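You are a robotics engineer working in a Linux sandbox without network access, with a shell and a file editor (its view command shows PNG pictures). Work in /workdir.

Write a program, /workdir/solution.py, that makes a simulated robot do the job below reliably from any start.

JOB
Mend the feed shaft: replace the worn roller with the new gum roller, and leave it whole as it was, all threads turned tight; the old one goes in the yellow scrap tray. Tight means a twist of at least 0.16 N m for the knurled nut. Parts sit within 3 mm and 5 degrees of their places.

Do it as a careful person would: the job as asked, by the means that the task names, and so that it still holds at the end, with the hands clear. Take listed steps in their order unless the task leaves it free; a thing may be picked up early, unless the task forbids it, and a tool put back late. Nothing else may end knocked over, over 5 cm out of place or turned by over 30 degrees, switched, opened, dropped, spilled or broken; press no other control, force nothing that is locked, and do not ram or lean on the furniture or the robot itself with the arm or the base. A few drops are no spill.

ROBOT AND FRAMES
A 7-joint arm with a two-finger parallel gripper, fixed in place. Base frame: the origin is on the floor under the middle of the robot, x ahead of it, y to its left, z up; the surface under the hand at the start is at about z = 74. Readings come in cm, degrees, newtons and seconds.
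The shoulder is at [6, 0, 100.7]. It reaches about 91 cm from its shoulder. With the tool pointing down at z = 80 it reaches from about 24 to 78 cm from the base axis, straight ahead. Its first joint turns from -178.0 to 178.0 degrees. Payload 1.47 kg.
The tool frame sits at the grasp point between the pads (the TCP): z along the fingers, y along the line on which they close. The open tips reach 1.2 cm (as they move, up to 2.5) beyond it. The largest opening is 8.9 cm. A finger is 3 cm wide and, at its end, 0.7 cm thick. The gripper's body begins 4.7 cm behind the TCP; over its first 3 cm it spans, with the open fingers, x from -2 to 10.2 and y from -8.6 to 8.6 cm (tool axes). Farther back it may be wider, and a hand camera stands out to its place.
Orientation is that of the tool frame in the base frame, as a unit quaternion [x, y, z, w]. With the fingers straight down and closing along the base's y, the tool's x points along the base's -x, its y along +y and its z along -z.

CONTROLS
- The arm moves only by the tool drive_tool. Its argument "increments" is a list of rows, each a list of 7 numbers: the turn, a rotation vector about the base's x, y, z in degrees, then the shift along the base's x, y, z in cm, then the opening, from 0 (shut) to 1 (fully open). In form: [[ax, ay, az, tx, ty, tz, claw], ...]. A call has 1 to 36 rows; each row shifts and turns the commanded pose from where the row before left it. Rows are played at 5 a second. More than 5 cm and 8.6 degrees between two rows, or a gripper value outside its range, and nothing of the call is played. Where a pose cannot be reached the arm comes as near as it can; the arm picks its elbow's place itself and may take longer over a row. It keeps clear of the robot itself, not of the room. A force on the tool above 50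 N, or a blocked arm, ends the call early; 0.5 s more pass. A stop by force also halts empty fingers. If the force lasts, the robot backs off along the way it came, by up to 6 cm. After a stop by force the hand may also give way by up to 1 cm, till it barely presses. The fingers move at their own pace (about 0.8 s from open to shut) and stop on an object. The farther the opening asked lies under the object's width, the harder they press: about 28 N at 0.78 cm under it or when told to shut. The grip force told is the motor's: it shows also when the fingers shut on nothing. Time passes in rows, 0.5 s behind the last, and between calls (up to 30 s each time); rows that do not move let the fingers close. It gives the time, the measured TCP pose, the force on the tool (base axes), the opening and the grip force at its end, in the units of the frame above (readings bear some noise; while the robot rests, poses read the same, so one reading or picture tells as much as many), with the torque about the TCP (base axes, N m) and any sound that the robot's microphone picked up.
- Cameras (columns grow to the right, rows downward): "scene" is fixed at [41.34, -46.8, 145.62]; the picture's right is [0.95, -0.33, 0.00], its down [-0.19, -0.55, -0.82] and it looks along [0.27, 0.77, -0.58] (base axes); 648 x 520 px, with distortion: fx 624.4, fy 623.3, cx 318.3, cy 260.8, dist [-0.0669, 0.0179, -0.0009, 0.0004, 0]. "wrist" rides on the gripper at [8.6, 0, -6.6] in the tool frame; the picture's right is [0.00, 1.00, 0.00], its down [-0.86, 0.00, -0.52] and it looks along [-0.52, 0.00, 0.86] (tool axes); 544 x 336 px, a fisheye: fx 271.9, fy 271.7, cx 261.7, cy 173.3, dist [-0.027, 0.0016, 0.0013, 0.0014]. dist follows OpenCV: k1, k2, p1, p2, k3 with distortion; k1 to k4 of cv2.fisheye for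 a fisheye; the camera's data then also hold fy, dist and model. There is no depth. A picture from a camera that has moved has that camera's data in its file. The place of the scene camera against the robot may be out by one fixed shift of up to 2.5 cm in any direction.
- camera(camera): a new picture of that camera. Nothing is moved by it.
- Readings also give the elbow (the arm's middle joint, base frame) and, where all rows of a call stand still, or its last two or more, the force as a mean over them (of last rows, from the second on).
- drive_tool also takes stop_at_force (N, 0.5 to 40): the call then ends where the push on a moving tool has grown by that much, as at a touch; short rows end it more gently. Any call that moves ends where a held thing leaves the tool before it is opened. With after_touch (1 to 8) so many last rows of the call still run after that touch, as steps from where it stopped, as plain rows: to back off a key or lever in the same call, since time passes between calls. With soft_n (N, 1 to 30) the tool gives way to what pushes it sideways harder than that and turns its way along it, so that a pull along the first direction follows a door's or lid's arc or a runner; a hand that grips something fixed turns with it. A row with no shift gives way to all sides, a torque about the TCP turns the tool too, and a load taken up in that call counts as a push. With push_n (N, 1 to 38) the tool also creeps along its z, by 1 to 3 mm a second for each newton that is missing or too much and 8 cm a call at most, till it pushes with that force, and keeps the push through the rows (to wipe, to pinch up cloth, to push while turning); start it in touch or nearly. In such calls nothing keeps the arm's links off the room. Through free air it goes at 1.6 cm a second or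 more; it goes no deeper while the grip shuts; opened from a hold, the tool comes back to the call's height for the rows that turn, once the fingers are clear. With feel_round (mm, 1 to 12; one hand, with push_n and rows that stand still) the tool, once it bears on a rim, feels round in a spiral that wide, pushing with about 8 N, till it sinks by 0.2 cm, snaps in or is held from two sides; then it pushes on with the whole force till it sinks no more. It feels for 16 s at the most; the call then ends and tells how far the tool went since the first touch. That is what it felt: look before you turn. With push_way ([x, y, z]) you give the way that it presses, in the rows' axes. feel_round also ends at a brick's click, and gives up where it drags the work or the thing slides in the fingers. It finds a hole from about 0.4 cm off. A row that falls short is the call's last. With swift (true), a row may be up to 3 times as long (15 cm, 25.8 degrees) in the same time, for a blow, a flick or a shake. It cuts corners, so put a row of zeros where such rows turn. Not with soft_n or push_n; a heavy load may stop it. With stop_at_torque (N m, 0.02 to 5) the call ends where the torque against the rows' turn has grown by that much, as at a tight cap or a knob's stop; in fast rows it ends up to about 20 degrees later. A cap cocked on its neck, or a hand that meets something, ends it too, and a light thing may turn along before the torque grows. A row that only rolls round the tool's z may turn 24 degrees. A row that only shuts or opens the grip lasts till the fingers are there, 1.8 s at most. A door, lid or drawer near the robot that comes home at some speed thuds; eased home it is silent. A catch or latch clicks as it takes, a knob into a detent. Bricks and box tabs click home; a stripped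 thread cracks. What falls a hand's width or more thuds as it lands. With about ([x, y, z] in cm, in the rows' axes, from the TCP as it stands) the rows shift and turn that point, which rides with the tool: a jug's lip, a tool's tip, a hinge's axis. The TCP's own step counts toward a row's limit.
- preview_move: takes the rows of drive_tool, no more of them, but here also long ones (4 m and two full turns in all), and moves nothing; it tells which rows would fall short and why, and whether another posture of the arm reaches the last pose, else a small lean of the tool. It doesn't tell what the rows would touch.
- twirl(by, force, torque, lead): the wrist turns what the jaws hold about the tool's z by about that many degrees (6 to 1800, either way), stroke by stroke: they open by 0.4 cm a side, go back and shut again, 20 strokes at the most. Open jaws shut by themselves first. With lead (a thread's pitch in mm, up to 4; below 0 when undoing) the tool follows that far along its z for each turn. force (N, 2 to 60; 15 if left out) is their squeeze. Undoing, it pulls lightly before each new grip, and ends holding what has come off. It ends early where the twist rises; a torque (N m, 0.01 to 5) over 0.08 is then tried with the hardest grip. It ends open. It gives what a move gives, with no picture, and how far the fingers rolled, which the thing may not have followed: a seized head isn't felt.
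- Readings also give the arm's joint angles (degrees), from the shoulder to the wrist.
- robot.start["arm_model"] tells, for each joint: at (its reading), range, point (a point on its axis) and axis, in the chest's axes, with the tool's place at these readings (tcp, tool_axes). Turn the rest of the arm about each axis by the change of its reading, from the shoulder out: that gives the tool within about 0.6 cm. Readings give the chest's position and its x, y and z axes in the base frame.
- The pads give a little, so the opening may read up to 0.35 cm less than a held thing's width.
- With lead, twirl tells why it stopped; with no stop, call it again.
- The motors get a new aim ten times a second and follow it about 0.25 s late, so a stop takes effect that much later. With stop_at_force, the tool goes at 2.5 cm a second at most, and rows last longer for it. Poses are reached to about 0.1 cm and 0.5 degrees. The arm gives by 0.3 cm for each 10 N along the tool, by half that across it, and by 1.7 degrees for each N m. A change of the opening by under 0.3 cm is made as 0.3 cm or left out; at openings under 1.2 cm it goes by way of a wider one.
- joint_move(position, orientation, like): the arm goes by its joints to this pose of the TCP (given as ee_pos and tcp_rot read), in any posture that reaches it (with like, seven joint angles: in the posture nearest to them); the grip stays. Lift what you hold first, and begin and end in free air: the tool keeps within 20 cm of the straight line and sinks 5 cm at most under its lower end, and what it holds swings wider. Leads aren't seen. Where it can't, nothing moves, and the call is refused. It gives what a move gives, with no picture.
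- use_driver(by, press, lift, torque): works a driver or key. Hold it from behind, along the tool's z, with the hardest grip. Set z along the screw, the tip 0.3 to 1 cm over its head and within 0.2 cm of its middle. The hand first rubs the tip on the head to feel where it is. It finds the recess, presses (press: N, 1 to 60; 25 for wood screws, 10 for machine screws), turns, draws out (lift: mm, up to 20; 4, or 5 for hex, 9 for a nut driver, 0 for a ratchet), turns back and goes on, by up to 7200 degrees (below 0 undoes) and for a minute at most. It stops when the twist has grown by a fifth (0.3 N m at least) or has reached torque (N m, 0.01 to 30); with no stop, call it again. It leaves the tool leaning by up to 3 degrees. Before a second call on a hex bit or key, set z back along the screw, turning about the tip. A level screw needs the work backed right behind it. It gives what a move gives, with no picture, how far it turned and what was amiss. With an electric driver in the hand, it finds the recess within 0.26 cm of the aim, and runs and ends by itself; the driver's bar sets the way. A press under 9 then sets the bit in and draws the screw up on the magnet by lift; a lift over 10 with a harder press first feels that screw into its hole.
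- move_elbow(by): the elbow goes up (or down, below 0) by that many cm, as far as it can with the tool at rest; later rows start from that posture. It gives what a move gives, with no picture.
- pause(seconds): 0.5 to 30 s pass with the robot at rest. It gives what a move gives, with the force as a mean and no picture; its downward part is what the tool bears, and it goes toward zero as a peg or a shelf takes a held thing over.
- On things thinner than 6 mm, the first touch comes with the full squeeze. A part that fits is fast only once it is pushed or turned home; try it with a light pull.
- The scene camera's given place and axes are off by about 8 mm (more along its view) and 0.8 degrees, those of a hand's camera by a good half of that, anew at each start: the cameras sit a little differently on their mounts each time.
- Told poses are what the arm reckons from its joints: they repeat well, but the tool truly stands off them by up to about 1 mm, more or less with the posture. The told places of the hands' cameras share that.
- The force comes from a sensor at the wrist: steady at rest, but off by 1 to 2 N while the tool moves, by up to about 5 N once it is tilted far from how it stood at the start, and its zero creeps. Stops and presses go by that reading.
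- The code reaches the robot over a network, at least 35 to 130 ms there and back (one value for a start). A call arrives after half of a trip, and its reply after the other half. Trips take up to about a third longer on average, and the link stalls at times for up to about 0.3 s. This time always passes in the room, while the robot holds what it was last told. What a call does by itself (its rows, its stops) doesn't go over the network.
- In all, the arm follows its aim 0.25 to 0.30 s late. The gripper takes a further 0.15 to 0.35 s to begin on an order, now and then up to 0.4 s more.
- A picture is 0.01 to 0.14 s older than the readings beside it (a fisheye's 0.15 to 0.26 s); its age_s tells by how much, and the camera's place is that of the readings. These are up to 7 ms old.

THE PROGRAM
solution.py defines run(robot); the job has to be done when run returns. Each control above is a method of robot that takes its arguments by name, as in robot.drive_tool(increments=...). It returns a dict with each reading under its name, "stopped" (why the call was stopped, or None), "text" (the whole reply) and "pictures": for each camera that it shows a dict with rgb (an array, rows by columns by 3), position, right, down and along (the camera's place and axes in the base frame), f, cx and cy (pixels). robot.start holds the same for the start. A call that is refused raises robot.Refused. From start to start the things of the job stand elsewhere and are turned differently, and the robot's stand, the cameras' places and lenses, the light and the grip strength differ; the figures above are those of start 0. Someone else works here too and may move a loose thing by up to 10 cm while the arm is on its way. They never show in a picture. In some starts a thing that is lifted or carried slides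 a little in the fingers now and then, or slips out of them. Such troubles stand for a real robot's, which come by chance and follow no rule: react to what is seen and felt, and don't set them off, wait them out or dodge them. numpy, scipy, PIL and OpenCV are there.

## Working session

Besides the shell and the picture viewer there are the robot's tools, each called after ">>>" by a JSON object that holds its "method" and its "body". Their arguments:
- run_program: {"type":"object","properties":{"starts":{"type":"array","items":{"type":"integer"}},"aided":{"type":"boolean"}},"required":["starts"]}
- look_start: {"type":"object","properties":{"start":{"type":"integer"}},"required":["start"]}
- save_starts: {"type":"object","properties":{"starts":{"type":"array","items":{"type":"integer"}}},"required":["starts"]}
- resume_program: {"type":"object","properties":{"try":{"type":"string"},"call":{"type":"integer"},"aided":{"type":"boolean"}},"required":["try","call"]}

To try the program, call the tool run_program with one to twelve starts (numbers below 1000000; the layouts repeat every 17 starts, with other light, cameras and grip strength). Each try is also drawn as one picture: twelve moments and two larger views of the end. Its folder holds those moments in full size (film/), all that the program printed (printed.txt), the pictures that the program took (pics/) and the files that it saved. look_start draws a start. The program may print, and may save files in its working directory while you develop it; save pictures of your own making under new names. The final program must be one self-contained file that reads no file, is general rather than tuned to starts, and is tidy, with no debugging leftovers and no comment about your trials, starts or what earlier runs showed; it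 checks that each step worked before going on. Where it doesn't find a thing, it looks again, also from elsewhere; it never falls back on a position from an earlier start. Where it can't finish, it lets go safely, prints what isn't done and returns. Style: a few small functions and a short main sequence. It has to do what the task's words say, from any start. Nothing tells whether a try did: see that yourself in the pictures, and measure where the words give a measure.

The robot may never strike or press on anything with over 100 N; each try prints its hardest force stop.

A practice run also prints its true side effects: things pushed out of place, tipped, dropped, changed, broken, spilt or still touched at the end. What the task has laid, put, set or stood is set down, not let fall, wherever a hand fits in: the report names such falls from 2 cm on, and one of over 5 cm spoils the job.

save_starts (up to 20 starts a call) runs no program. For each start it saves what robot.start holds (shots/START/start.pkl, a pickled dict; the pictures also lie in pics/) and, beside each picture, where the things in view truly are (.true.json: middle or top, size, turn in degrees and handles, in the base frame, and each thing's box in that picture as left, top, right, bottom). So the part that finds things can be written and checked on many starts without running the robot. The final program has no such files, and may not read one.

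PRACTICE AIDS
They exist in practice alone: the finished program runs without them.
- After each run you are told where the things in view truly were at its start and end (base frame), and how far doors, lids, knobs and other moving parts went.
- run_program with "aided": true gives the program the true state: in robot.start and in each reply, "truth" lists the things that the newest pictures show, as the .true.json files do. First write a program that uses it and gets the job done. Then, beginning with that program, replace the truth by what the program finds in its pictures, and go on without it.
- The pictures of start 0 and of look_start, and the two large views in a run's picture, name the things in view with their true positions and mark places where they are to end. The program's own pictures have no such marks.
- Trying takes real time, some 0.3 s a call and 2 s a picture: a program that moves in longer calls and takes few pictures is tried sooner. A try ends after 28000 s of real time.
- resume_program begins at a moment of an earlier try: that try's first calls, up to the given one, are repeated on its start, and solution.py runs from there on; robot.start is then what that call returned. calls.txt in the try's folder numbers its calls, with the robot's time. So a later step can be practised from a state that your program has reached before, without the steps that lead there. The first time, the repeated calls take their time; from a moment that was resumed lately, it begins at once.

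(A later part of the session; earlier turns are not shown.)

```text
c2|55.9 p[54.09, 20.83, 99.33] e[-0.01, 0.03, 0.02] [-0.0, 0.0, 0.3] F[0.3, 0.1, -1.0] T[-0.01, 0.06, 0.0] w4.6 ff27.7  
    in hand (array([ 0.01, -0.03,  1.93]), 1, [54.1, 20.8, 97.4])
c3|57.4 p[48.57, 29.22, 99.33] e[0.09, 0.03, 0.02] [-0.0, 0.0, 0.3] F[0.3, 0.1, -0.9] T[-0.02, 0.05, 0.01] w4.6 ff27.6  
c4|59.2 p[48.43, 29.11, 79.27] e[-0.05, -0.08, -0.04] [-0.0, 0.1, 0.3] F[0.2, -0.1, -0.7] T[0.01, 0.03, 0.0] w4.6 ff27.7  
    in hand (array([0.03, 0.01, 1.87]), 1, [48.4, 29.1, 77.4])
down|61.9 p[48.49, 29.18, 77.29] e[0.01, -0.01, 0.48] [-0.1, 0.1, 0.3] F[-0.3, -0.3, 0.8] T[-0.09, 0.0, -0.01] w4.6 ff27.6 stopped in row 10: the force on the tool chan 
grip|63.1 p[48.49, 29.18, 77.29] e[0.0, 0.0, 0.0] [0.0, 0.0, 0.0] F[0.02, 0.24, -0.05] T[-0.06, 0.0, 0.0] w6.36 ff0.0

start 13: the program ran to its end; ended at 69 s after 57 calls; force stops 0; side effects: none; picture: runs/009_start13/film.png
truly, at the start (base frame, cm): shaft bearing middle [50.2, -36.0, 78.5], turned -135.0 degrees; brass spacer middle [50.2, -36.0, 79.9], turned -135.0 degrees; gum roller middle [36.0, -41.1, 75.4], turned 61.0 degrees; grooved pulley middle [50.2, -36.0, 84.4], turned -135.0 degrees; gum roller middle [50.2, -36.0, 86.7], turned -135.0 degrees; shaft bearing middle [50.2, -36.0, 88.6], turned -135.0 degrees; timing pulley middle [50.2, -36.0, 90.2], turned -135.0 degrees; knurled nut middle [50.2, -36.0, 92.0], turned -135.0 degrees; worn roller middle [50.2, -36.0, 82.1], turned -135.0 degrees; yellow scrap tray top [69.3, -18.4, 74.4], turned -135.0 degrees
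truly, at the end (base frame, cm): shaft bearing middle [50.2, -36.0, 78.5], turned -135.0 degrees; brass spacer middle [50.2, -36.0, 79.9], turned -135.0 degrees; gum roller middle [36.0, -28.3, 75.4], turned 62.0 degrees; grooved pulley middle [50.2, -36.0, 84.4], turned -135.0 degrees; gum roller middle [50.2, -36.0, 86.7], turned -135.0 degrees; shaft bearing middle [50.2, -36.0, 88.6], turned -135.0 degrees; timing pulley middle [50.2, -36.0, 90.2], turned -135.0 degrees; knurled nut middle [50.2, -36.0, 92.0], turned -135.0 degrees; worn roller middle [50.2, -36.0, 82.1], turned -135.0 degrees; yellow scrap tray top [69.3, -18.4, 74.4], turned -135.0 degrees; scrap tray middle [69.3, -18.4, 75.7], turned -135.0 degrees; leaflet middle [62.2, -57.2, 87.3], turned -153.0 degrees
6.9  
c1|41.4 p[35.97, -28.39, 83.33] e[-0.03, 0.01, 0.02] [-0.1, 0.1, 0.0] F[0.1, -0.1, -0.5] T[0.02, 0.01, 0.0] w4.56 ff27.3  
c2|43.0 p[36.05, -28.35, 99.29] e[0.05, 0.05, -0.02] [0.0, 0.1, 0.0] F[-0.1, 0.0, -0.6] T[0.01, -0.03, -0.01] w4.56 ff27.2  
    in hand (array([ 0.01, -0.07,  1.89]), 1, [36.0, -28.4, 97.4])
c3|44.5 p[30.11, -36.42, 99.24] e[-0.09, 0.01, -0.07] [0.0, 0.1, -0.1] F[0.1, 0.1, -0.6] T[-0.01, 0.03, 0.0] w4.56 ff27.0  
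c4|46.4 p[30.21, -36.42, 79.36] e[0.01, 0.01, 0.05] [0.0, 0.1, 0.0] F[0.0, 0.0, -0.5] T[-0.01, 0.01, 0.0] w4.56 ff27.2  
    in hand (array([0.02, 0.01, 1.96]), 1, [30.2, -36.4, 77.4])
down|49.3 p[30.22, -36.43, 77.34] e[0.02, -0.0, 0.53] [0.0, 0.1, 0.0] F[-0.4, 0.0, 0.5] T[0.0, 0.0, 0.01] w4.56 ff27.9 stopped in row 11: the force on the tool chan 
grip|50.7 p[30.22, -36.42, 77.34] e[0.0, 0.01, 0.0] [0.0, 0.0, 0.0] F[0.02, -0.07, 0.16] T[-0.01, -0.01, 0.0] w6.45 ff0.2  
go|52.0 p[30.16, -36.43, 87.3] e[-0.04, -0.0, -0.01] [-0.1, 0.0, -0.1] F[-0.2, -0.4, 0.0] T[0.04, -0.02, 0.0] w6.45 ff0.1  
go|53.2 p[30.24, -36.45, 82.29] e[0.04, -0.02, -0.02] [0.0, 0.1, 0.0] F[0.1, -0.1, 0.1] T[0.01, 0.0, 0.0] w6.45 ff0.1  
roller [ 30.20456651 -36.42736354] ([30.2, -36.4, 75.4], 0)
go|54.1 p[30.24, -36.35, 79.34] e[0.04, 0.05, 0.03] [0.1, 0.2, 0.0] F[0.1, 0.3, 0.0] T[-0.03, 0.01, 0.01] w6.45 ff0.0  
reach|55.8 p[30.21, -36.4, 77.29] e[0.01, 0.0, -0.02] [0.0, 0.1, 0.0] F[0.0, 0.0, 0.2] T[0.0, 0.0, 0.0] w6.45 ff0.1  
grip|58.0 p[30.21, -36.4, 77.3] e[0.01, 0.0, -0.0] [-0.1, 0.1, 0.0] F[0.02, -0.06, 0.1] T[0.0, 0.0, 0.01] w4.56 ff27.9  
c1|59.3 p[30.18, -36.43, 83.31] e[-0.02, -0.03, -0.0] [0.0, 0.1, -0.1] F[0.1, -0.1, -0.5] T[0.01, 0.02, 0.0] w4.56 ff27.9  
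c2|61.0 p[30.21, -36.4, 99.33] e[0.01, 0.0, 0.02] [0.0, 0.1, 0.0] F[0.1, -0.1, -0.8] T[0.02, 0.0, 0.0] w4.56 ff27.9  
    in hand (array([ 0.  , -0.  ,  1.93]), 0, [30.2, -36.4, 97.4])
c3|62.5 p[36.04, -28.26, 99.29] e[0.01, 0.04, -0.02] [0.0, 0.1, 0.0] F[-0.1, -0.1, -0.6] T[0.02, -0.03, 0.0] w4.56 ff27.7  
c4|64.3 p[36.02, -28.34, 79.32] e[-0.01, -0.04, 0.01] [0.0, 0.1, 0.0] F[0.1, -0.1, -0.4] T[0.01, 0.01, 0.01] w4.56 ff27.1  
    in hand (array([0.04, 0.02, 1.92]), 0, [36.0, -28.3, 77.4])
down|67.2 p[35.98, -28.33, 77.29] e[-0.05, -0.03, 0.48] [-0.1, 0.1, -0.1] F[-0.2, 0.0, 0.4] T[-0.01, -0.01, 0.01] w4.56 ff28.1 stopped in row 11: the force on the tool chan 
grip|68.5 p[35.98, -28.33, 77.29] e[0.0, 0.0, 0.0] [0.1, -0.0, 0.1] F[-0.09, -0.08, 0.1] T[0.0, -0.01, 0.0] w6.45 ff0.1

start 14: the program ran to its end; ended at 66 s after 57 calls; force stops 0; side effects: none; picture: runs/009_start14/film.png
truly, at the start (base frame, cm): shaft bearing middle [61.0, 5.0, 78.5], turned -90.0 degrees; brass spacer middle [61.0, 5.0, 79.9], turned -90.0 degrees; gum roller middle [53.9, -8.9, 75.4], turned -28.0 degrees; grooved pulley middle [61.0, 5.0, 84.4], turned -90.0 degrees; gum roller middle [61.0, 5.0, 86.7], turned -90.0 degrees; shaft bearing middle [61.0, 5.0, 88.6], turned -90.0 degrees; timing pulley middle [61.0, 5.0, 90.2], turned -90.0 degrees; knurled nut middle [61.0, 5.0, 92.0], turned -90.0 degrees; worn roller middle [61.0, 5.0, 82.1], turned -90.0 degrees; yellow scrap tray top [62.0, 31.0, 74.4], turned -90.0 degrees
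truly, at the end (base frame, cm): shaft bearing middle [61.0, 5.0, 78.5], turned -90.0 degrees; brass spacer middle [61.0, 5.0, 79.9], turned -90.0 degrees; gum roller middle [45.2, 1.6, 75.4], turned -30.0 degrees; grooved pulley middle [61.0, 5.0, 84.4], turned -90.0 degrees; gum roller middle [61.0, 5.0, 86.7], turned -90.0 degrees; shaft bearing middle [61.0, 5.0, 88.6], turned -90.0 degrees; timing pulley middle [61.0, 5.0, 90.2], turned -90.0 degrees; knurled nut middle [61.0, 5.0, 92.0], turned -90.0 degrees; worn roller middle [61.0, 5.0, 82.1], turned -90.0 degrees; yellow scrap tray top [62.0, 31.0, 74.4], turned -90.0 degrees; scrap tray middle [62.0, 31.0, 75.7], turned -90.0 degrees; leaflet middle [89.1, 0.5, 87.3], turned -91.0 degrees
[45.18, 1.61, 83.31] e[-0.02, 0.01, -0.0] [0.1, 0.2, -0.3] F[-0.1, 0.0, -0.6] T[0.01, -0.01, -0.01] w4.52 ff27.4  
c2|40.3 p[45.18, 1.64, 99.33] e[-0.02, 0.04, 0.02] [0.1, 0.3, -0.3] F[0.1, -0.2, -0.4] T[0.03, 0.0, -0.01] w4.52 ff28.1  
    in hand (array([-0.03, -0.05,  1.83]), 1, [45.2, 1.6, 97.5])
c3|41.8 p[46.02, -8.3, 99.31] e[-0.01, -0.03, -0.0] [0.1, 0.2, -0.3] F[0.0, 0.0, -0.5] T[0.0, -0.01, -0.01] w4.52 ff27.6  
c4|43.8 p[46.01, -8.29, 79.22] e[-0.02, -0.02, -0.09] [0.2, 0.1, -0.3] F[0.0, 0.1, -0.2] T[-0.02, 0.0, -0.01] w4.52 ff27.6  
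    in hand (array([ 0.01, -0.02,  1.82]), 1, [46.0, -8.3, 77.4])
down|46.5 p[45.98, -8.35, 77.25] e[-0.05, -0.08, 0.44] [0.2, 0.1, -0.3] F[0.3, 0.4, 0.4] T[-0.01, -0.03, -0.01] w4.52 ff27.1 stopped in row 10: the force on the tool chan 
grip|47.7 p[45.97, -8.35, 77.24] e[-0.01, 0.0, -0.01] [0.0, 0.0, 0.0] F[0.03, 0.18, 0.44] T[-0.02, -0.01, 0.01] w6.44 ff0.1  
go|49.0 p[46.04, -8.18, 87.35] e[0.01, 0.09, 0.04] [-0.4, 0.2, 0.2] F[0.4, 0.2, -0.1] T[-0.04, 0.06, -0.02] w6.44 ff0.0  
go|50.2 p[46.07, -8.27, 82.31] e[0.04, -0.0, -0.0] [-0.2, 0.3, 0.2] F[0.0, -0.1, 0.3] T[0.02, -0.01, 0.0] w6.44 ff0.1  
roller [46.03379853 -8.26698209] ([46.0, -8.4, 75.4], 0)
go|51.1 p[46.11, -8.32, 79.3] e[0.11, 0.08, -0.01] [-0.2, 0.1, 0.2] F[0.6, 0.3, 0.4] T[-0.03, 0.04, 0.01] w6.44 ff0.1  
reach|52.7 p[45.93, -8.39, 77.27] e[-0.07, 0.01, -0.04] [-0.1, -0.0, 0.1] F[0.0, -0.1, 0.1] T[0.01, 0.0, -0.01] w6.44 ff0.0  
grip|54.9 p[45.93, -8.4, 77.28] e[-0.04, -0.01, -0.01] [-0.1, -0.0, 0.1] F[0.03, -0.1, 0.32] T[0.02, 0.01, -0.01] w4.52 ff28.1  
c1|56.2 p[46.04, -8.32, 83.34] e[0.04, 0.08, 0.03] [-0.1, -0.0, 0.1] F[-0.1, -0.2, -0.5] T[0.02, -0.01, -0.01] w4.52 ff28.0  
c2|57.8 p[45.96, -8.47, 99.35] e[-0.04, -0.07, 0.04] [-0.1, -0.0, 0.1] F[0.0, 0.0, -0.4] T[0.0, 0.0, -0.01] w4.52 ff27.9  
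    in hand (array([-0.04, -0.03,  1.85]), 1, [46.0, -8.5, 97.5])
c3|59.3 p[45.27, 1.69, 99.34] e[0.05, -0.01, 0.03] [-0.1, -0.0, 0.1] F[0.0, 0.0, -0.3] T[0.0, 0.0, -0.01] w4.52 ff28.7  
c4|61.9 p[45.24, 1.7, 79.34] e[0.02, 0.0, 0.03] [-0.3, -0.0, 0.1] F[-0.1, -0.1, -0.3] T[0.01, -0.01, -0.01] w4.52 ff27.6  
    in hand (array([-0.05, -0.09,  2.14]), 1, [45.3, 1.6, 77.2])
down|64.5 p[45.24, 1.65, 77.59] e[0.02, -0.05, 0.78] [-0.3, -0.0, 0.1] F[-0.5, -0.1, 0.5] T[0.0, 0.0, -0.01] w4.52 ff27.3 stopped in row 9: the force on the tool chang 
grip|65.9 p[45.24, 1.65, 77.59] e[0.0, 0.0, 0.0] [0.0, 0.0, 0.0] F[-0.19, -0.01, 0.21] T[0.0, 0.01, 0.0] w6.44 ff0.0

start 15: the program ran to its end; ended at 66 s after 57 calls; force stops 0; side effects: none; picture: runs/009_start15/film.png
truly, at the start (base frame, cm): shaft bearing middle [71.0, -5.0, 78.5], turned -90.0 degrees; brass spacer middle [71.0, -5.0, 79.9], turned -90.0 degrees; gum roller middle [57.5, -15.6, 75.4], turned -48.0 degrees; grooved pulley middle [71.0, -5.0, 84.4], turned -90.0 degrees; gum roller middle [71.0, -5.0, 86.7], turned -90.0 degrees; shaft bearing middle [71.0, -5.0, 88.6], turned -90.0 degrees; timing pulley middle [71.0, -5.0, 90.2], turned -90.0 degrees; knurled nut middle [71.0, -5.0, 92.0], turned -90.0 degrees; worn roller middle [71.0, -5.0, 82.1], turned -90.0 degrees; yellow scrap tray top [72.0, 21.0, 74.4], turned -90.0 degrees
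truly, at the end (base frame, cm): shaft bearing middle [71.0, -5.0, 78.5], turned -90.0 degrees; brass spacer middle [71.0, -5.0, 79.9], turned -90.0 degrees; gum roller middle [54.9, -5.9, 75.4], turned -48.0 degrees; grooved pulley middle [71.0, -5.0, 84.4], turned -90.0 degrees; gum roller middle [71.0, -5.0, 86.7], turned -90.0 degrees; shaft bearing middle [71.0, -5.0, 88.6], turned -90.0 degrees; timing pulley middle [71.0, -5.0, 90.2], turned -90.0 degrees; knurled nut middle [71.0, -5.0, 92.0], turned -90.0 degrees; worn roller middle [71.0, -5.0, 82.1], turned -90.0 degrees; yellow scrap tray top [72.0, 21.0, 74.4], turned -90.0 degrees; scrap tray middle [72.0, 21.0, 75.7], turned -90.0 degrees; leaflet middle [89.5, -14.3, 87.3], turned -79.0 degrees
01, 0.0] w4.6 ff27.9  
c1|39.0 p[54.85, -5.77, 83.33] e[-0.05, 0.03, 0.02] [-0.0, -0.1, 0.4] F[0.0, -0.1, -0.4] T[0.01, 0.0, 0.0] w4.6 ff27.8  
c2|40.6 p[54.93, -5.72, 99.34] e[0.03, 0.08, 0.03] [-0.0, -0.1, 0.4] F[0.1, -0.1, -0.4] T[0.02, 0.02, 0.0] w4.6 ff27.3  
    in hand (array([0.04, 0.02, 1.94]), 1, [54.9, -5.7, 97.4])
c3|42.2 p[54.2, -15.83, 99.3] e[0.0, 0.02, -0.01] [-0.0, -0.1, 0.4] F[0.1, 0.0, -0.6] T[0.0, 0.02, 0.01] w4.6 ff27.4  
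c4|44.1 p[54.22, -15.81, 79.26] e[0.02, 0.04, -0.05] [-0.0, -0.2, 0.4] F[0.2, -0.2, -0.3] T[0.04, 0.03, 0.0] w4.6 ff27.7  
    in hand (array([0.03, 0.01, 1.86]), 1, [54.2, -15.8, 77.4])
down|46.7 p[54.22, -15.89, 77.32] e[0.02, -0.04, 0.51] [-0.0, -0.1, 0.4] F[-0.1, 0.1, 0.7] T[0.01, 0.02, 0.0] w4.6 ff27.5 stopped in row 10: the force on the tool chan 
grip|48.0 p[54.22, -15.9, 77.32] e[0.0, -0.01, 0.0] [0.0, 0.0, 0.0] F[0.04, -0.1, 0.41] T[0.03, 0.02, 0.0] w6.36 ff0.1  
go|49.2 p[54.16, -15.79, 87.27] e[-0.04, 0.06, -0.04] [0.3, -0.1, -0.2] F[0.1, -0.4, 0.5] T[0.05, 0.02, 0.01] w6.36 ff0.1  
go|50.4 p[54.2, -15.79, 82.33] e[0.0, 0.06, 0.02] [0.2, -0.0, -0.2] F[-0.1, -0.1, 0.3] T[0.02, -0.01, 0.0] w6.36 ff0.1  
roller [ 54.19654501 -15.8463773 ] ([54.2, -15.8, 75.4], 0)
go|51.3 p[54.25, -15.8, 79.32] e[0.05, 0.0, 0.01] [0.2, -0.0, -0.2] F[0.2, -0.1, -0.1] T[0.01, 0.03, 0.0] w6.36 ff0.0  
reach|52.9 p[54.17, -15.8, 77.28] e[-0.03, 0.0, -0.03] [0.2, -0.0, -0.2] F[0.2, -0.2, 0.0] T[0.03, 0.03, 0.0] w6.36 ff0.1  
grip|55.0 p[54.18, -15.81, 77.31] e[-0.01, -0.01, 0.01] [0.3, -0.0, -0.2] F[0.17, -0.18, 0.2] T[0.02, 0.02, 0.0] w4.6 ff27.4  
c1|56.4 p[54.17, -15.84, 83.33] e[-0.03, -0.04, 0.02] [0.3, -0.0, -0.2] F[0.2, -0.2, -0.5] T[0.02, 0.03, 0.0] w4.6 ff27.8  
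c2|58.0 p[54.23, -15.76, 99.33] e[0.03, 0.04, 0.02] [0.3, -0.0, -0.2] F[0.1, -0.1, -0.6] T[0.01, 0.02, 0.0] w4.6 ff27.9  
    in hand (array([-0.07,  0.05,  1.93]), 0, [54.3, -15.7, 97.4])
c3|59.6 p[54.91, -5.87, 99.31] e[0.01, 0.0, -0.0] [0.0, 0.0, -0.2] F[0.0, -0.1, -0.4] T[0.0, 0.0, 0.0] w4.6 ff27.4  
c4|61.4 p[54.88, -5.93, 79.29] e[-0.02, -0.06, -0.02] [0.1, -0.0, -0.2] F[0.1, -0.1, -0.5] T[0.02, 0.02, 0.0] w4.6 ff27.5  
    in hand (array([-0.02,  0.03,  1.89]), 1, [54.9, -5.9, 77.4])
down|64.0 p[54.9, -5.97, 77.31] e[0.0, -0.1, 0.5] [0.0, 0.0, -0.2] F[0.0, -0.2, 0.3] T[0.01, 0.0, 0.0] w4.6 ff28.2 stopped in row 10: the force on the tool chan 
grip|65.5 p[54.9, -5.97, 77.31] e[0.0, 0.0, 0.0] [0.0, 0.0, 0.0] F[0.1, -0.13, 0.12] T[0.03, 0.01, 0.0] w6.36 ff0.0

start 16: the program ran to its end; ended at 66 s after 57 calls; force stops 0; side effects: none; picture: runs/009_start16/film.png
truly, at the start (base frame, cm): shaft bearing middle [61.0, 25.0, 78.5], turned -90.0 degrees; brass spacer middle [61.0, 25.0, 79.9], turned -90.0 degrees; gum roller middle [62.8, 7.5, 75.4], turned -132.0 degrees; grooved pulley middle [61.0, 25.0, 84.4], turned -90.0 degrees; gum roller middle [61.0, 25.0, 86.7], turned -90.0 degrees; shaft bearing middle [61.0, 25.0, 88.6], turned -90.0 degrees; timing pulley middle [61.0, 25.0, 90.2], turned -90.0 degrees; knurled nut middle [61.0, 25.0, 92.0], turned -90.0 degrees; worn roller middle [61.0, 25.0, 82.1], turned -90.0 degrees; yellow scrap tray top [62.0, 51.0, 74.4], turned -90.0 degrees
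truly, at the end (base frame, cm): shaft bearing middle [61.0, 25.0, 78.5], turned -90.0 degrees; brass spacer middle [61.0, 25.0, 79.9], turned -90.0 degrees; gum roller middle [47.0, 17.1, 75.4], turned -131.0 degrees; grooved pulley middle [61.0, 25.0, 84.4], turned -90.0 degrees; gum roller middle [61.0, 25.0, 86.7], turned -90.0 degrees; shaft bearing middle [61.0, 25.0, 88.6], turned -90.0 degrees; timing pulley middle [61.0, 25.0, 90.2], turned -90.0 degrees; knurled nut middle [61.0, 25.0, 92.0], turned -90.0 degrees; worn roller middle [61.0, 25.0, 82.1], turned -90.0 degrees; yellow scrap tray top [62.0, 51.0, 74.4], turned -90.0 degrees; leaflet middle [84.3, 11.4, 87.3], turned -94.0 degrees; scrap tray middle [62.0, 51.0, 75.7], turned -90.0 degrees
6 ff27.6  
c1|40.2 p[46.98, 17.09, 83.28] e[-0.02, -0.01, -0.03] [-0.2, 0.1, -0.0] F[0.1, -0.5, -0.5] T[0.07, 0.01, -0.01] w4.6 ff27.7  
c2|41.8 p[46.96, 17.11, 99.32] e[-0.04, 0.01, 0.01] [-0.2, 0.1, -0.0] F[0.2, -0.4, -0.7] T[0.06, 0.03, -0.01] w4.6 ff27.8  
    in hand (array([0.05, 0.02, 1.92]), 1, [46.9, 17.1, 97.4])
c3|43.2 p[50.78, 7.78, 99.28] e[0.03, -0.05, -0.03] [-0.2, -0.0, -0.1] F[0.4, -0.2, -0.2] T[0.03, 0.06, -0.01] w4.6 ff27.8  
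c4|45.0 p[50.71, 7.79, 79.26] e[-0.04, -0.04, -0.05] [-0.2, -0.0, 0.1] F[0.0, -0.3, -0.4] T[0.04, 0.0, 0.0] w4.6 ff28.1  
    in hand (array([0.  , 0.02, 1.96]), 1, [50.7, 7.8, 77.3])
down|47.6 p[50.77, 7.82, 77.34] e[0.02, -0.01, 0.53] [-0.2, -0.0, 0.1] F[0.1, -0.3, 0.7] T[0.04, 0.02, 0.0] w4.6 ff27.4 stopped in row 10: the force on the tool chan 
grip|49.0 p[50.77, 7.83, 77.34] e[0.0, 0.01, 0.0] [0.0, 0.0, 0.0] F[0.22, -0.41, 0.45] T[0.05, 0.03, 0.0] w6.38 ff0.0  
go|50.3 p[50.73, 7.82, 87.35] e[-0.02, -0.01, 0.04] [0.2, -0.1, -0.1] F[0.1, -0.5, -0.2] T[0.07, 0.0, 0.0] w6.38 ff0.1  
go|51.5 p[50.71, 7.77, 82.27] e[-0.04, -0.06, -0.04] [0.2, -0.1, -0.1] F[0.2, -0.4, 0.2] T[0.06, 0.03, 0.0] w6.38 ff0.0  
roller [50.74579879  7.82876366] ([50.7, 7.8, 75.4], 0)
go|52.3 p[50.69, 7.85, 79.23] e[-0.01, 0.05, -0.08] [0.2, 0.0, -0.0] F[0.0, -0.2, -0.4] T[0.04, 0.01, 0.01] w6.38 ff0.1  
reach|53.9 p[50.71, 7.83, 77.35] e[0.01, 0.03, 0.04] [0.2, -0.1, -0.1] F[0.2, -0.2, 0.1] T[0.03, 0.04, 0.0] w6.38 ff0.1  
grip|56.2 p[50.73, 7.81, 77.36] e[0.02, -0.0, 0.03] [0.2, -0.1, -0.0] F[0.25, -0.25, -0.06] T[0.03, 0.04, 0.0] w4.6 ff28.1  
c1|57.4 p[50.69, 7.77, 83.25] e[-0.01, -0.03, -0.06] [0.2, -0.1, -0.0] F[0.4, -0.6, -0.4] T[0.1, 0.06, -0.01] w4.6 ff27.8  
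c2|59.0 p[50.66, 7.79, 99.41] e[-0.04, -0.01, 0.1] [0.2, -0.1, -0.0] F[0.1, -0.2, -0.6] T[0.03, 0.03, -0.01] w4.6 ff27.9  
    in hand (array([-0.04, -0.01,  2.01]), 1, [50.7, 7.8, 97.4])
c3|60.4 p[46.95, 17.13, 99.22] e[-0.0, 0.05, -0.09] [0.3, 0.1, -0.0] F[-0.2, -0.1, -0.5] T[0.03, -0.03, 0.0] w4.6 ff27.6  
c4|62.2 p[46.95, 17.02, 79.29] e[-0.0, -0.06, -0.02] [0.2, -0.1, -0.0] F[0.0, -0.5, -0.4] T[0.07, 0.01, 0.0] w4.6 ff27.7  
    in hand (array([ 0.06, -0.01,  1.89]), 1, [46.9, 17.0, 77.4])
down|64.8 p[47.0, 17.06, 77.33] e[0.05, -0.02, 0.52] [0.2, -0.1, -0.0] F[-0.1, -0.4, 0.4] T[0.05, -0.01, 0.0] w4.6 ff27.3 stopped in row 10: the force on the tool chan 
grip|66.2 p[47.0, 17.06, 77.33] e[0.0, 0.0, 0.0] [0.0, 0.0, 0.0] F[0.03, -0.42, 0.13] T[0.06, 0.02, 0.0] w6.38 ff0.1
```

```bash
cd /workdir; for d in runs/009* runs/01*; do echo == $d $(stat -c %y $d/solution.py $d/printed.txt | cut -c12-19); grep -E 'roller|in hand|LOST|Error' $d/printed.txt; done
```

```text
== runs/009_start12 15:08:23 15:10:29
roller [52.4 26. ] ([52.4, 26.0, 75.4], 0)
    in hand (array([ 0.02, -0.02,  1.85]), 1, [52.4, 25.9, 97.5])
    in hand (array([-0.01,  0.  ,  1.87]), 0, [48.5, 29.2, 77.4])
roller [48.4844951  29.19190992] ([48.5, 29.3, 75.4], 0)
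    in hand (array([-0.02, -0.01,  1.92]), 1, [48.5, 29.3, 97.4])
    in hand (array([0.03, 0.01, 1.89]), 1, [53.9, 20.8, 77.4])
roller [53.94212709 20.81251536] ([54.1, 20.8, 75.4], 0)
    in hand (array([ 0.01, -0.03,  1.93]), 1, [54.1, 20.8, 97.4])
    in hand (array([0.03, 0.01, 1.87]), 1, [48.4, 29.1, 77.4])
== runs/009_start13 15:07:46 15:10:05
roller [ 36.  -41.1] ([36.0, -41.1, 75.4], 0)
    in hand (array([-0.05,  0.03,  1.9 ]), 0, [36.1, -41.1, 97.4])
    in hand (array([-0.01, -0.  ,  1.89]), 0, [36.0, -28.4, 77.5])
roller [ 36.03225114 -28.30098108] ([36.0, -28.4, 75.4], 0)
    in hand (array([ 0.01, -0.07,  1.89]), 1, [36.0, -28.4, 97.4])
    in hand (array([0.02, 0.01, 1.96]), 1, [30.2, -36.4, 77.4])
roller [ 30.20456651 -36.42736354] ([30.2, -36.4, 75.4], 0)
    in hand (array([ 0.  , -0.  ,  1.93]), 0, [30.2, -36.4, 97.4])
    in hand (array([0.04, 0.02, 1.92]), 0, [36.0, -28.3, 77.4])
== runs/009_start14 15:08:21 15:10:36
roller [53.9 -8.9] ([53.9, -8.9, 75.4], 0)
    in hand (array([-0.  , -0.02,  1.89]), 1, [53.9, -8.9, 97.4])
    in hand (array([ 0.07, -0.06,  1.91]), 1, [45.1, 1.6, 77.4])
roller [45.21686614  1.69959313] ([45.2, 1.6, 75.4], 0)
    in hand (array([-0.03, -0.05,  1.83]), 1, [45.2, 1.6, 97.5])
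    in hand (array([ 0.01, -0.02,  1.82]), 1, [46.0, -8.3, 77.4])
roller [46.03379853 -8.26698209] ([46.0, -8.4, 75.4], 0)
    in hand (array([-0.04, -0.03,  1.85]), 1, [46.0, -8.5, 97.5])
    in hand (array([-0.05, -0.09,  2.14]), 1, [45.3, 1.6, 77.2])
== runs/009_start15 15:07:42 15:09:52
roller [ 57.5 -15.6] ([57.5, -15.6, 75.4], 0)
    in hand (array([-0.03,  0.06,  1.89]), 0, [57.5, -15.6, 97.4])
    in hand (array([-0.01,  0.08,  1.96]), 0, [54.9, -5.8, 77.3])
roller [54.89903059 -5.87108211] ([54.9, -5.8, 75.4], 0)
    in hand (array([0.04, 0.02, 1.94]), 1, [54.9, -5.7, 97.4])
    in hand (array([0.03, 0.01, 1.86]), 1, [54.2, -15.8, 77.4])
roller [ 54.19654501 -15.8463773 ] ([54.2, -15.8, 75.4], 0)
    in hand (array([-0.07,  0.05,  1.93]), 0, [54.3, -15.7, 97.4])
    in hand (array([-0.02,  0.03,  1.89]), 1, [54.9, -5.9, 77.4])
== runs/009_start16 15:07:47 15:10:04
roller [62.8  7.5] ([62.8, 7.5, 75.4], 0)
    in hand (array([ 0.06, -0.02,  1.89]), 1, [62.8, 7.5, 97.5])
    in hand (array([0.05, 0.01, 1.89]), 1, [46.9, 17.0, 77.4])
roller [46.95356462 17.08181504] ([47.0, 17.1, 75.4], 0)
    in hand (array([0.05, 0.02, 1.92]), 1, [46.9, 17.1, 97.4])
    in hand (array([0.  , 0.02, 1.96]), 1, [50.7, 7.8, 77.3])
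roller [50.74579879  7.82876366] ([50.7, 7.8, 75.4], 0)
    in hand (array([-0.04, -0.01,  2.01]), 1, [50.7, 7.8, 97.4])
    in hand (array([ 0.06, -0.01,  1.89]), 1, [46.9, 17.0, 77.4])
== runs/009_start3 15:07:19 15:09:33
roller [ 31.1 -42.4] ([31.1, -42.4, 75.4], 0)
    in hand (array([0.04, 0.04, 1.95]), 0, [31.1, -42.3, 97.4])
    in hand (array([-0.02,  0.04,  1.87]), 0, [31.2, -39.3, 77.4])
roller [ 31.15993824 -39.3632604 ] ([31.2, -39.4, 75.4], 0)
    in hand (array([0.  , 0.01, 1.91]), 1, [31.2, -39.4, 97.4])
    in hand (array([-0.02,  0.01,  1.93]), 1, [23.6, -45.8, 77.4])
roller [ 23.57270912 -45.87739536] ([23.6, -45.8, 75.4], 0)
    in hand (array([-0.03,  0.02,  2.36]), 2, [23.6, -45.8, 96.9])
    in hand (array([-0.02, -0.04,  2.37]), 2, [31.1, -39.4, 76.9])
== runs/009_start4 15:07:19 15:09:41
roller [ 57.8 -35.4] ([57.8, -35.4, 75.4], 0)
    in hand (array([ 0.01, -0.  ,  1.96]), 0, [57.8, -35.4, 97.4])
    in hand (array([0.03, 0.06, 1.97]), 0, [50.1, -17.2, 77.3])
roller [ 50.10759474 -17.27393048] ([50.1, -17.3, 75.4], 0)
    in hand (array([-0.03, -0.02,  1.95]), 0, [50.2, -17.3, 97.4])
    in hand (array([-0.05,  0.01,  1.92]), 0, [47.2, -26.9, 77.4])
roller [ 47.20752079 -26.84417453] ([47.2, -26.9, 75.4], 0)
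    in hand (array([-0.06, -0.01,  2.  ]), 0, [47.2, -26.9, 97.3])
    in hand (array([-0.07,  0.  ,  1.98]), 0, [50.2, -17.3, 77.3])
== runs/009_start5 15:07:16 15:09:16
roller [ 53.2 -37.9] ([50.2, -42.6, 75.4], 0)
    in hand (array([ 0.47, -0.52,  3.45]), 4, [49.6, -42.9, 79.8])
LOST {'name': 'gum roller', 'centre': [49.6, -43.1, 75.4], 'size': [4.6, 4.6, 2.8], 'yaw': 47.0, 'tilt': 0, 'foot_top_z': [74.0, 76.8]}
roller [ 49.6 -43.1] ([49.6, -43.1, 75.4], 0)
    in hand (array([ 0.02, -0.08,  1.05]), 0, [49.8, -42.9, 83.2])
    in hand (array([ 0.11, -0.07,  0.97]), 0, [47.3, -26.9, 75.4])
roller [ 47.20752079 -26.84417453] ([47.2, -26.8, 75.4], 0)
    in hand (array([-0.02, -0.07,  1.95]), 1, [47.2, -26.9, 97.4])
    in hand (array([-0.04, -0.07,  1.87]), 0, [50.1, -17.4, 77.4])
== runs/009_start6 15:07:50 15:09:33
roller [ 37.2 -47.7] ([37.2, -47.7, 75.4], 0)
    in hand (array([ 1.44, -4.18,  6.75]), 0, [37.2, -47.7, 75.4])
LOST {'name': 'gum roller', 'centre': [37.2, -47.7, 75.4], 'size': [4.6, 4.6, 2.8], 'yaw': 174.0, 'tilt': 0, 'foot_top_z': [74.0, 76.8]}
roller [ 37.2 -47.7] ([37.2, -47.7, 75.4], 0)
    in hand (array([ 1.2 , -2.99,  9.05]), 0, [37.2, -47.7, 75.4])
LOST {'name': 'gum roller', 'centre': [37.2, -47.7, 75.4], 'size': [4.6, 4.6, 2.8], 'yaw': 174.0, 'tilt': 0, 'foot_top_z': [74.0, 76.8]}
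roller [ 37.2 -47.7] ([37.2, -47.7, 75.4], 0)
    in hand (array([ 1.13, -2.18, 10.43]), 0, [37.2, -47.7, 75.4])
LOST {'name': 'gum roller', 'centre': [37.2, -47.7, 75.4], 'size': [4.6, 4.6, 2.8], 'yaw': 174.0, 'tilt': 0, 'foot_top_z': [74.0, 76.8]}
== runs/009_start9 15:07:19 15:09:34
roller [ 30.8 -38.5] ([25.3, -34.1, 75.4], 0)
    in hand (array([0.92, 0.04, 1.92]), 0, [24.7, -33.4, 97.4])
    in hand (array([0.95, 0.05, 1.93]), 0, [29.8, -32.5, 77.4])
roller [ 30.46061547 -33.21526016] ([29.8, -32.5, 75.4], 0)
    in hand (array([-0.04,  0.08,  1.94]), 0, [29.9, -32.4, 97.4])
    in hand (array([-0.01,  0.1 ,  1.91]), 0, [23.5, -40.2, 77.4])
roller [ 23.39774599 -40.29451681] ([23.6, -40.3, 75.4], 0)
    in hand (array([0.08, 0.06, 1.92]), 0, [23.6, -40.1, 97.4])
    in hand (array([0.14, 0.06, 1.91]), 0, [30.4, -33.1, 77.4])
== runs/01*stat: cannot statx 'runs/01*/solution.py': No such file or directory
stat: cannot statx 'runs/01*/printed.txt': No such file or directory
grep: runs/01*/printed.txt: No such file or directory
```

```bash
cd /workdir; ls; ls runs; cat dev/base2.py; cat dev/cam.py; cat dev/mont.py; nproc; free -g
```

```text
dev
pics
runs
shots
solution.py
start0
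summ.py
002_start0
003_start0
004_start0
005_start0
006_start0
007_start0
008_start0
009_start12
009_start13
009_start14
009_start15
009_start16
009_start3
009_start4
009_start5
009_start6
009_start9
import numpy as np, pickle, cv2, time
from scipy.spatial.transform import Rotation as Rot

def tool_rot(az, tilt=0.0):
    return Rot.from_euler('z', az, degrees=True) * Rot.from_euler('y', 180 - tilt, degrees=True)
def tip(w):
    s = (w / 2 - 0.894) / 5.5
    return 1.2 + 5.5 * np.sqrt(1 - s * s) - 4.204
UP = np.array([0, 0, 1.])
class Arm:
    def __init__(s, robot):
        s.r = robot; s.last = robot.start; s.claw = 1.0; s.log = []; s.sync(); s.t0 = time.time()
    def sync(s): s.cp, s.cR = s.p, s.R
    @property
    def p(s): return np.array(s.last['ee_pos'], float)
    @property
    def R(s): return Rot.from_quat(s.last['tcp_rot'])
    def note(s, tag, r):
        if 'ee_pos' in r: s.last = r
        e = (s.R * s.cR.inv()).as_rotvec(degrees=True)
        print(f"{tag}|{r.get('time')} p{r.get('ee_pos')} e{np.round(s.p - s.cp, 2).tolist()} {np.round(e, 1).tolist()} F{r.get('mean force', r.get('wrist_force'))} T{r.get('torque')} w{r.get('gripper_width')} ff{r.get('finger_force')}", (r.get('stopped') or '')[:STOPLEN], {k: v for k, v in r.items() if k not in KNOWN and not k.startswith('stopped')} or '')
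        return r
    def drive(s, rows, tag, **kw):
        rows = [[float(x) for x in a] for a in rows]
        r = s.r.drive_tool(increments=rows, **kw)
        for a in rows:
            s.cp = s.cp + a[3:6]; s.cR = Rot.from_rotvec(a[:3], degrees=True) * s.cR
        s.note(tag, r)
        if r['stopped'] or 'soft_n' in kw or 'push_n' in kw: s.sync()
        elif np.linalg.norm(r['wrist_force']) < 2: s.cp = (s.cp + s.p) / 2
        return r
    def go(s, p, R=None, claw=None, step=4.5, astep=8.0, tag='go', still=0, **kw):
        if claw is not None: s.claw = claw
        d = np.array(p, float) - s.cp
        w = np.zeros(3) if R is None else (R * s.cR.inv()).as_rotvec(degrees=True)
        n = int(max(1, np.ceil(np.linalg.norm(d) / step), np.ceil(np.linalg.norm(w) / astep)))
        rows = [list(w / n) + list(d / n) + [s.claw]] * n + [[0] * 6 + [s.claw]] * still
        while rows:
            r = s.drive(rows[:36], tag, **kw); rows = rows[36:]
            if r['stopped']: break
        return r
    def grip(s, claw, n=1, **kw):
        s.claw = claw
        return s.drive([[0, 0, 0, 0, 0, 0, claw]] * n, 'grip', **kw)
    def pic(s, name, cam='wrist', show=None):
        r = s.r.camera(camera=cam)
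        s.log.append(dict(name=name, cam=cam, pic=r['pictures'][cam], p=s.p, q=s.R.as_quat(), w=s.last['gripper_width'], truth=r.get('truth')))
        for t in r.get('truth', []):
            if t['name'] == show: print('   TRUTH', name, t['centre'], 'tilt', t['tilt'])
        return r['pictures'][cam]
    def save(s):
        pickle.dump(s.log, open('log.pkl', 'wb'))
KNOWN = {'stopped', 'text', 'time', 'ee_pos', 'tcp_rot', 'wrist_force', 'torque', 'gripper_width', 'finger_force', 'joint angles', 'elbow', "joints allow a turn about the tool's z of", 'chest position', 'chest axes', 'truth', 'pictures', 'mean force'}
# name: dia, height, seat, tilt, x0, h
PARTS = {'nut': (3.2, 1.4, 91.3, 0, 0, 0.2, 'knurled nut'), 'timing': (4.2, 2.0, 89.2, 0, 0, 0.2, 'timing pulley'), 'bearing': (3.2, 1.1, 88.1, 0, 0, 0.2, 'shaft bearing'),
         'gum': (4.6, 2.8, 85.3, 0, 0, 1.0, 'gum roller'), 'groove': (3.7, 1.8, 83.5, 35, 1.0, 0.5, 'grooved pulley'), 'worn': (4.6, 2.8, 80.7, 35, 0.3, 1.0, 'worn roller'), 'new': (4.6, 2.8, 80.7, 35, 0.3, 1.0, 'gum roller')}
def pose(name, xy, z, az=0):
    D, H, seat, t, x0, h, _ = PARTS[name]
    R = tool_rot(az, t)
    return np.array([xy[0], xy[1], z + h]) - R.apply([x0, 0, tip(D)]), R
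STOPLEN = 45
import numpy as np, cv2, pickle
from scipy.spatial.transform import Rotation as Rot
def proj(pic,P):
    P=np.atleast_2d(P)-pic['position']
    x,y,z=P@pic['right'],P@pic['down'],P@pic['along']
    d=pic['dist']
    if pic['model']=='fisheye':
        r=np.hypot(x,y)+1e-12; t=np.arctan2(r,z); td=t*(1+d[0]*t**2+d[1]*t**4+d[2]*t**6+d[3]*t**8)
        u,v=x/r*td,y/r*td
    else:
        x,y=x/z,y/z; r2=x*x+y*y; k=1+d[0]*r2+d[1]*r2**2+d[4]*r2**3
        u=x*k+2*d[2]*x*y+d[3]*(r2+2*x*x); v=y*k+d[2]*(r2+2*y*y)+2*d[3]*x*y
    return np.c_[pic['f']*u+pic['cx'],pic['fy']*v+pic['cy']]
def rect(pic,o,ex,ey,xr,yr,s):
    xs=np.arange(xr[0],xr[1],1/s); ys=np.arange(yr[0],yr[1],1/s)
    X,Y=np.meshgrid(xs,ys)
    uv=proj(pic,o+X.reshape(-1,1)*ex+Y.reshape(-1,1)*ey).astype(np.float32)
    return cv2.remap(np.ascontiguousarray(pic['rgb'][:,:,::-1]),uv[:,0].reshape(X.shape),uv[:,1].reshape(X.shape),cv2.INTER_CUBIC)
def grid(im,xr,yr,s,step=1):
    for x in np.arange(np.ceil(xr[0]),xr[1],step):
        u=int(round((x-xr[0])*s)); im[::4,u]=(0,255,0) if x else (0,0,255); cv2.putText(im,f'{x:g}',(u+1,10),0,0.35,(0,255,255))
    for y in np.arange(np.ceil(yr[0]),yr[1],step):
        v=int(round((y-yr[0])*s)); im[v,::4]=(0,255,0) if y else (0,0,255); cv2.putText(im,f'{y:g}',(1,v-1),0,0.35,(0,255,255))
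    return im
import sys, cv2, numpy as np
def mont(ims, out, cols=3, scale=1.0):
    ims=[cv2.imread(i) if isinstance(i,str) else i for i in ims]
    ims=[cv2.resize(i,None,fx=scale,fy=scale,interpolation=cv2.INTER_CUBIC) for i in ims]
    h=max(i.shape[0] for i in ims); w=max(i.shape[1] for i in ims)
    rows=-(-len(ims)//cols)
    M=np.zeros((h*rows,w*cols,3),np.uint8)
    for k,i in enumerate(ims): M[k//cols*h:k//cols*h+i.shape[0],k%cols*w:k%cols*w+i.shape[1]]=i
    cv2.imwrite(out,M)
if __name__=='__main__':
    mont(sys.argv[4:],sys.argv[1],int(sys.argv[2]),float(sys.argv[3]))
2
               total        used        free      shared  buff/cache   available
Mem:               3           0           3           0           0           3
Swap:              0           0           0
```

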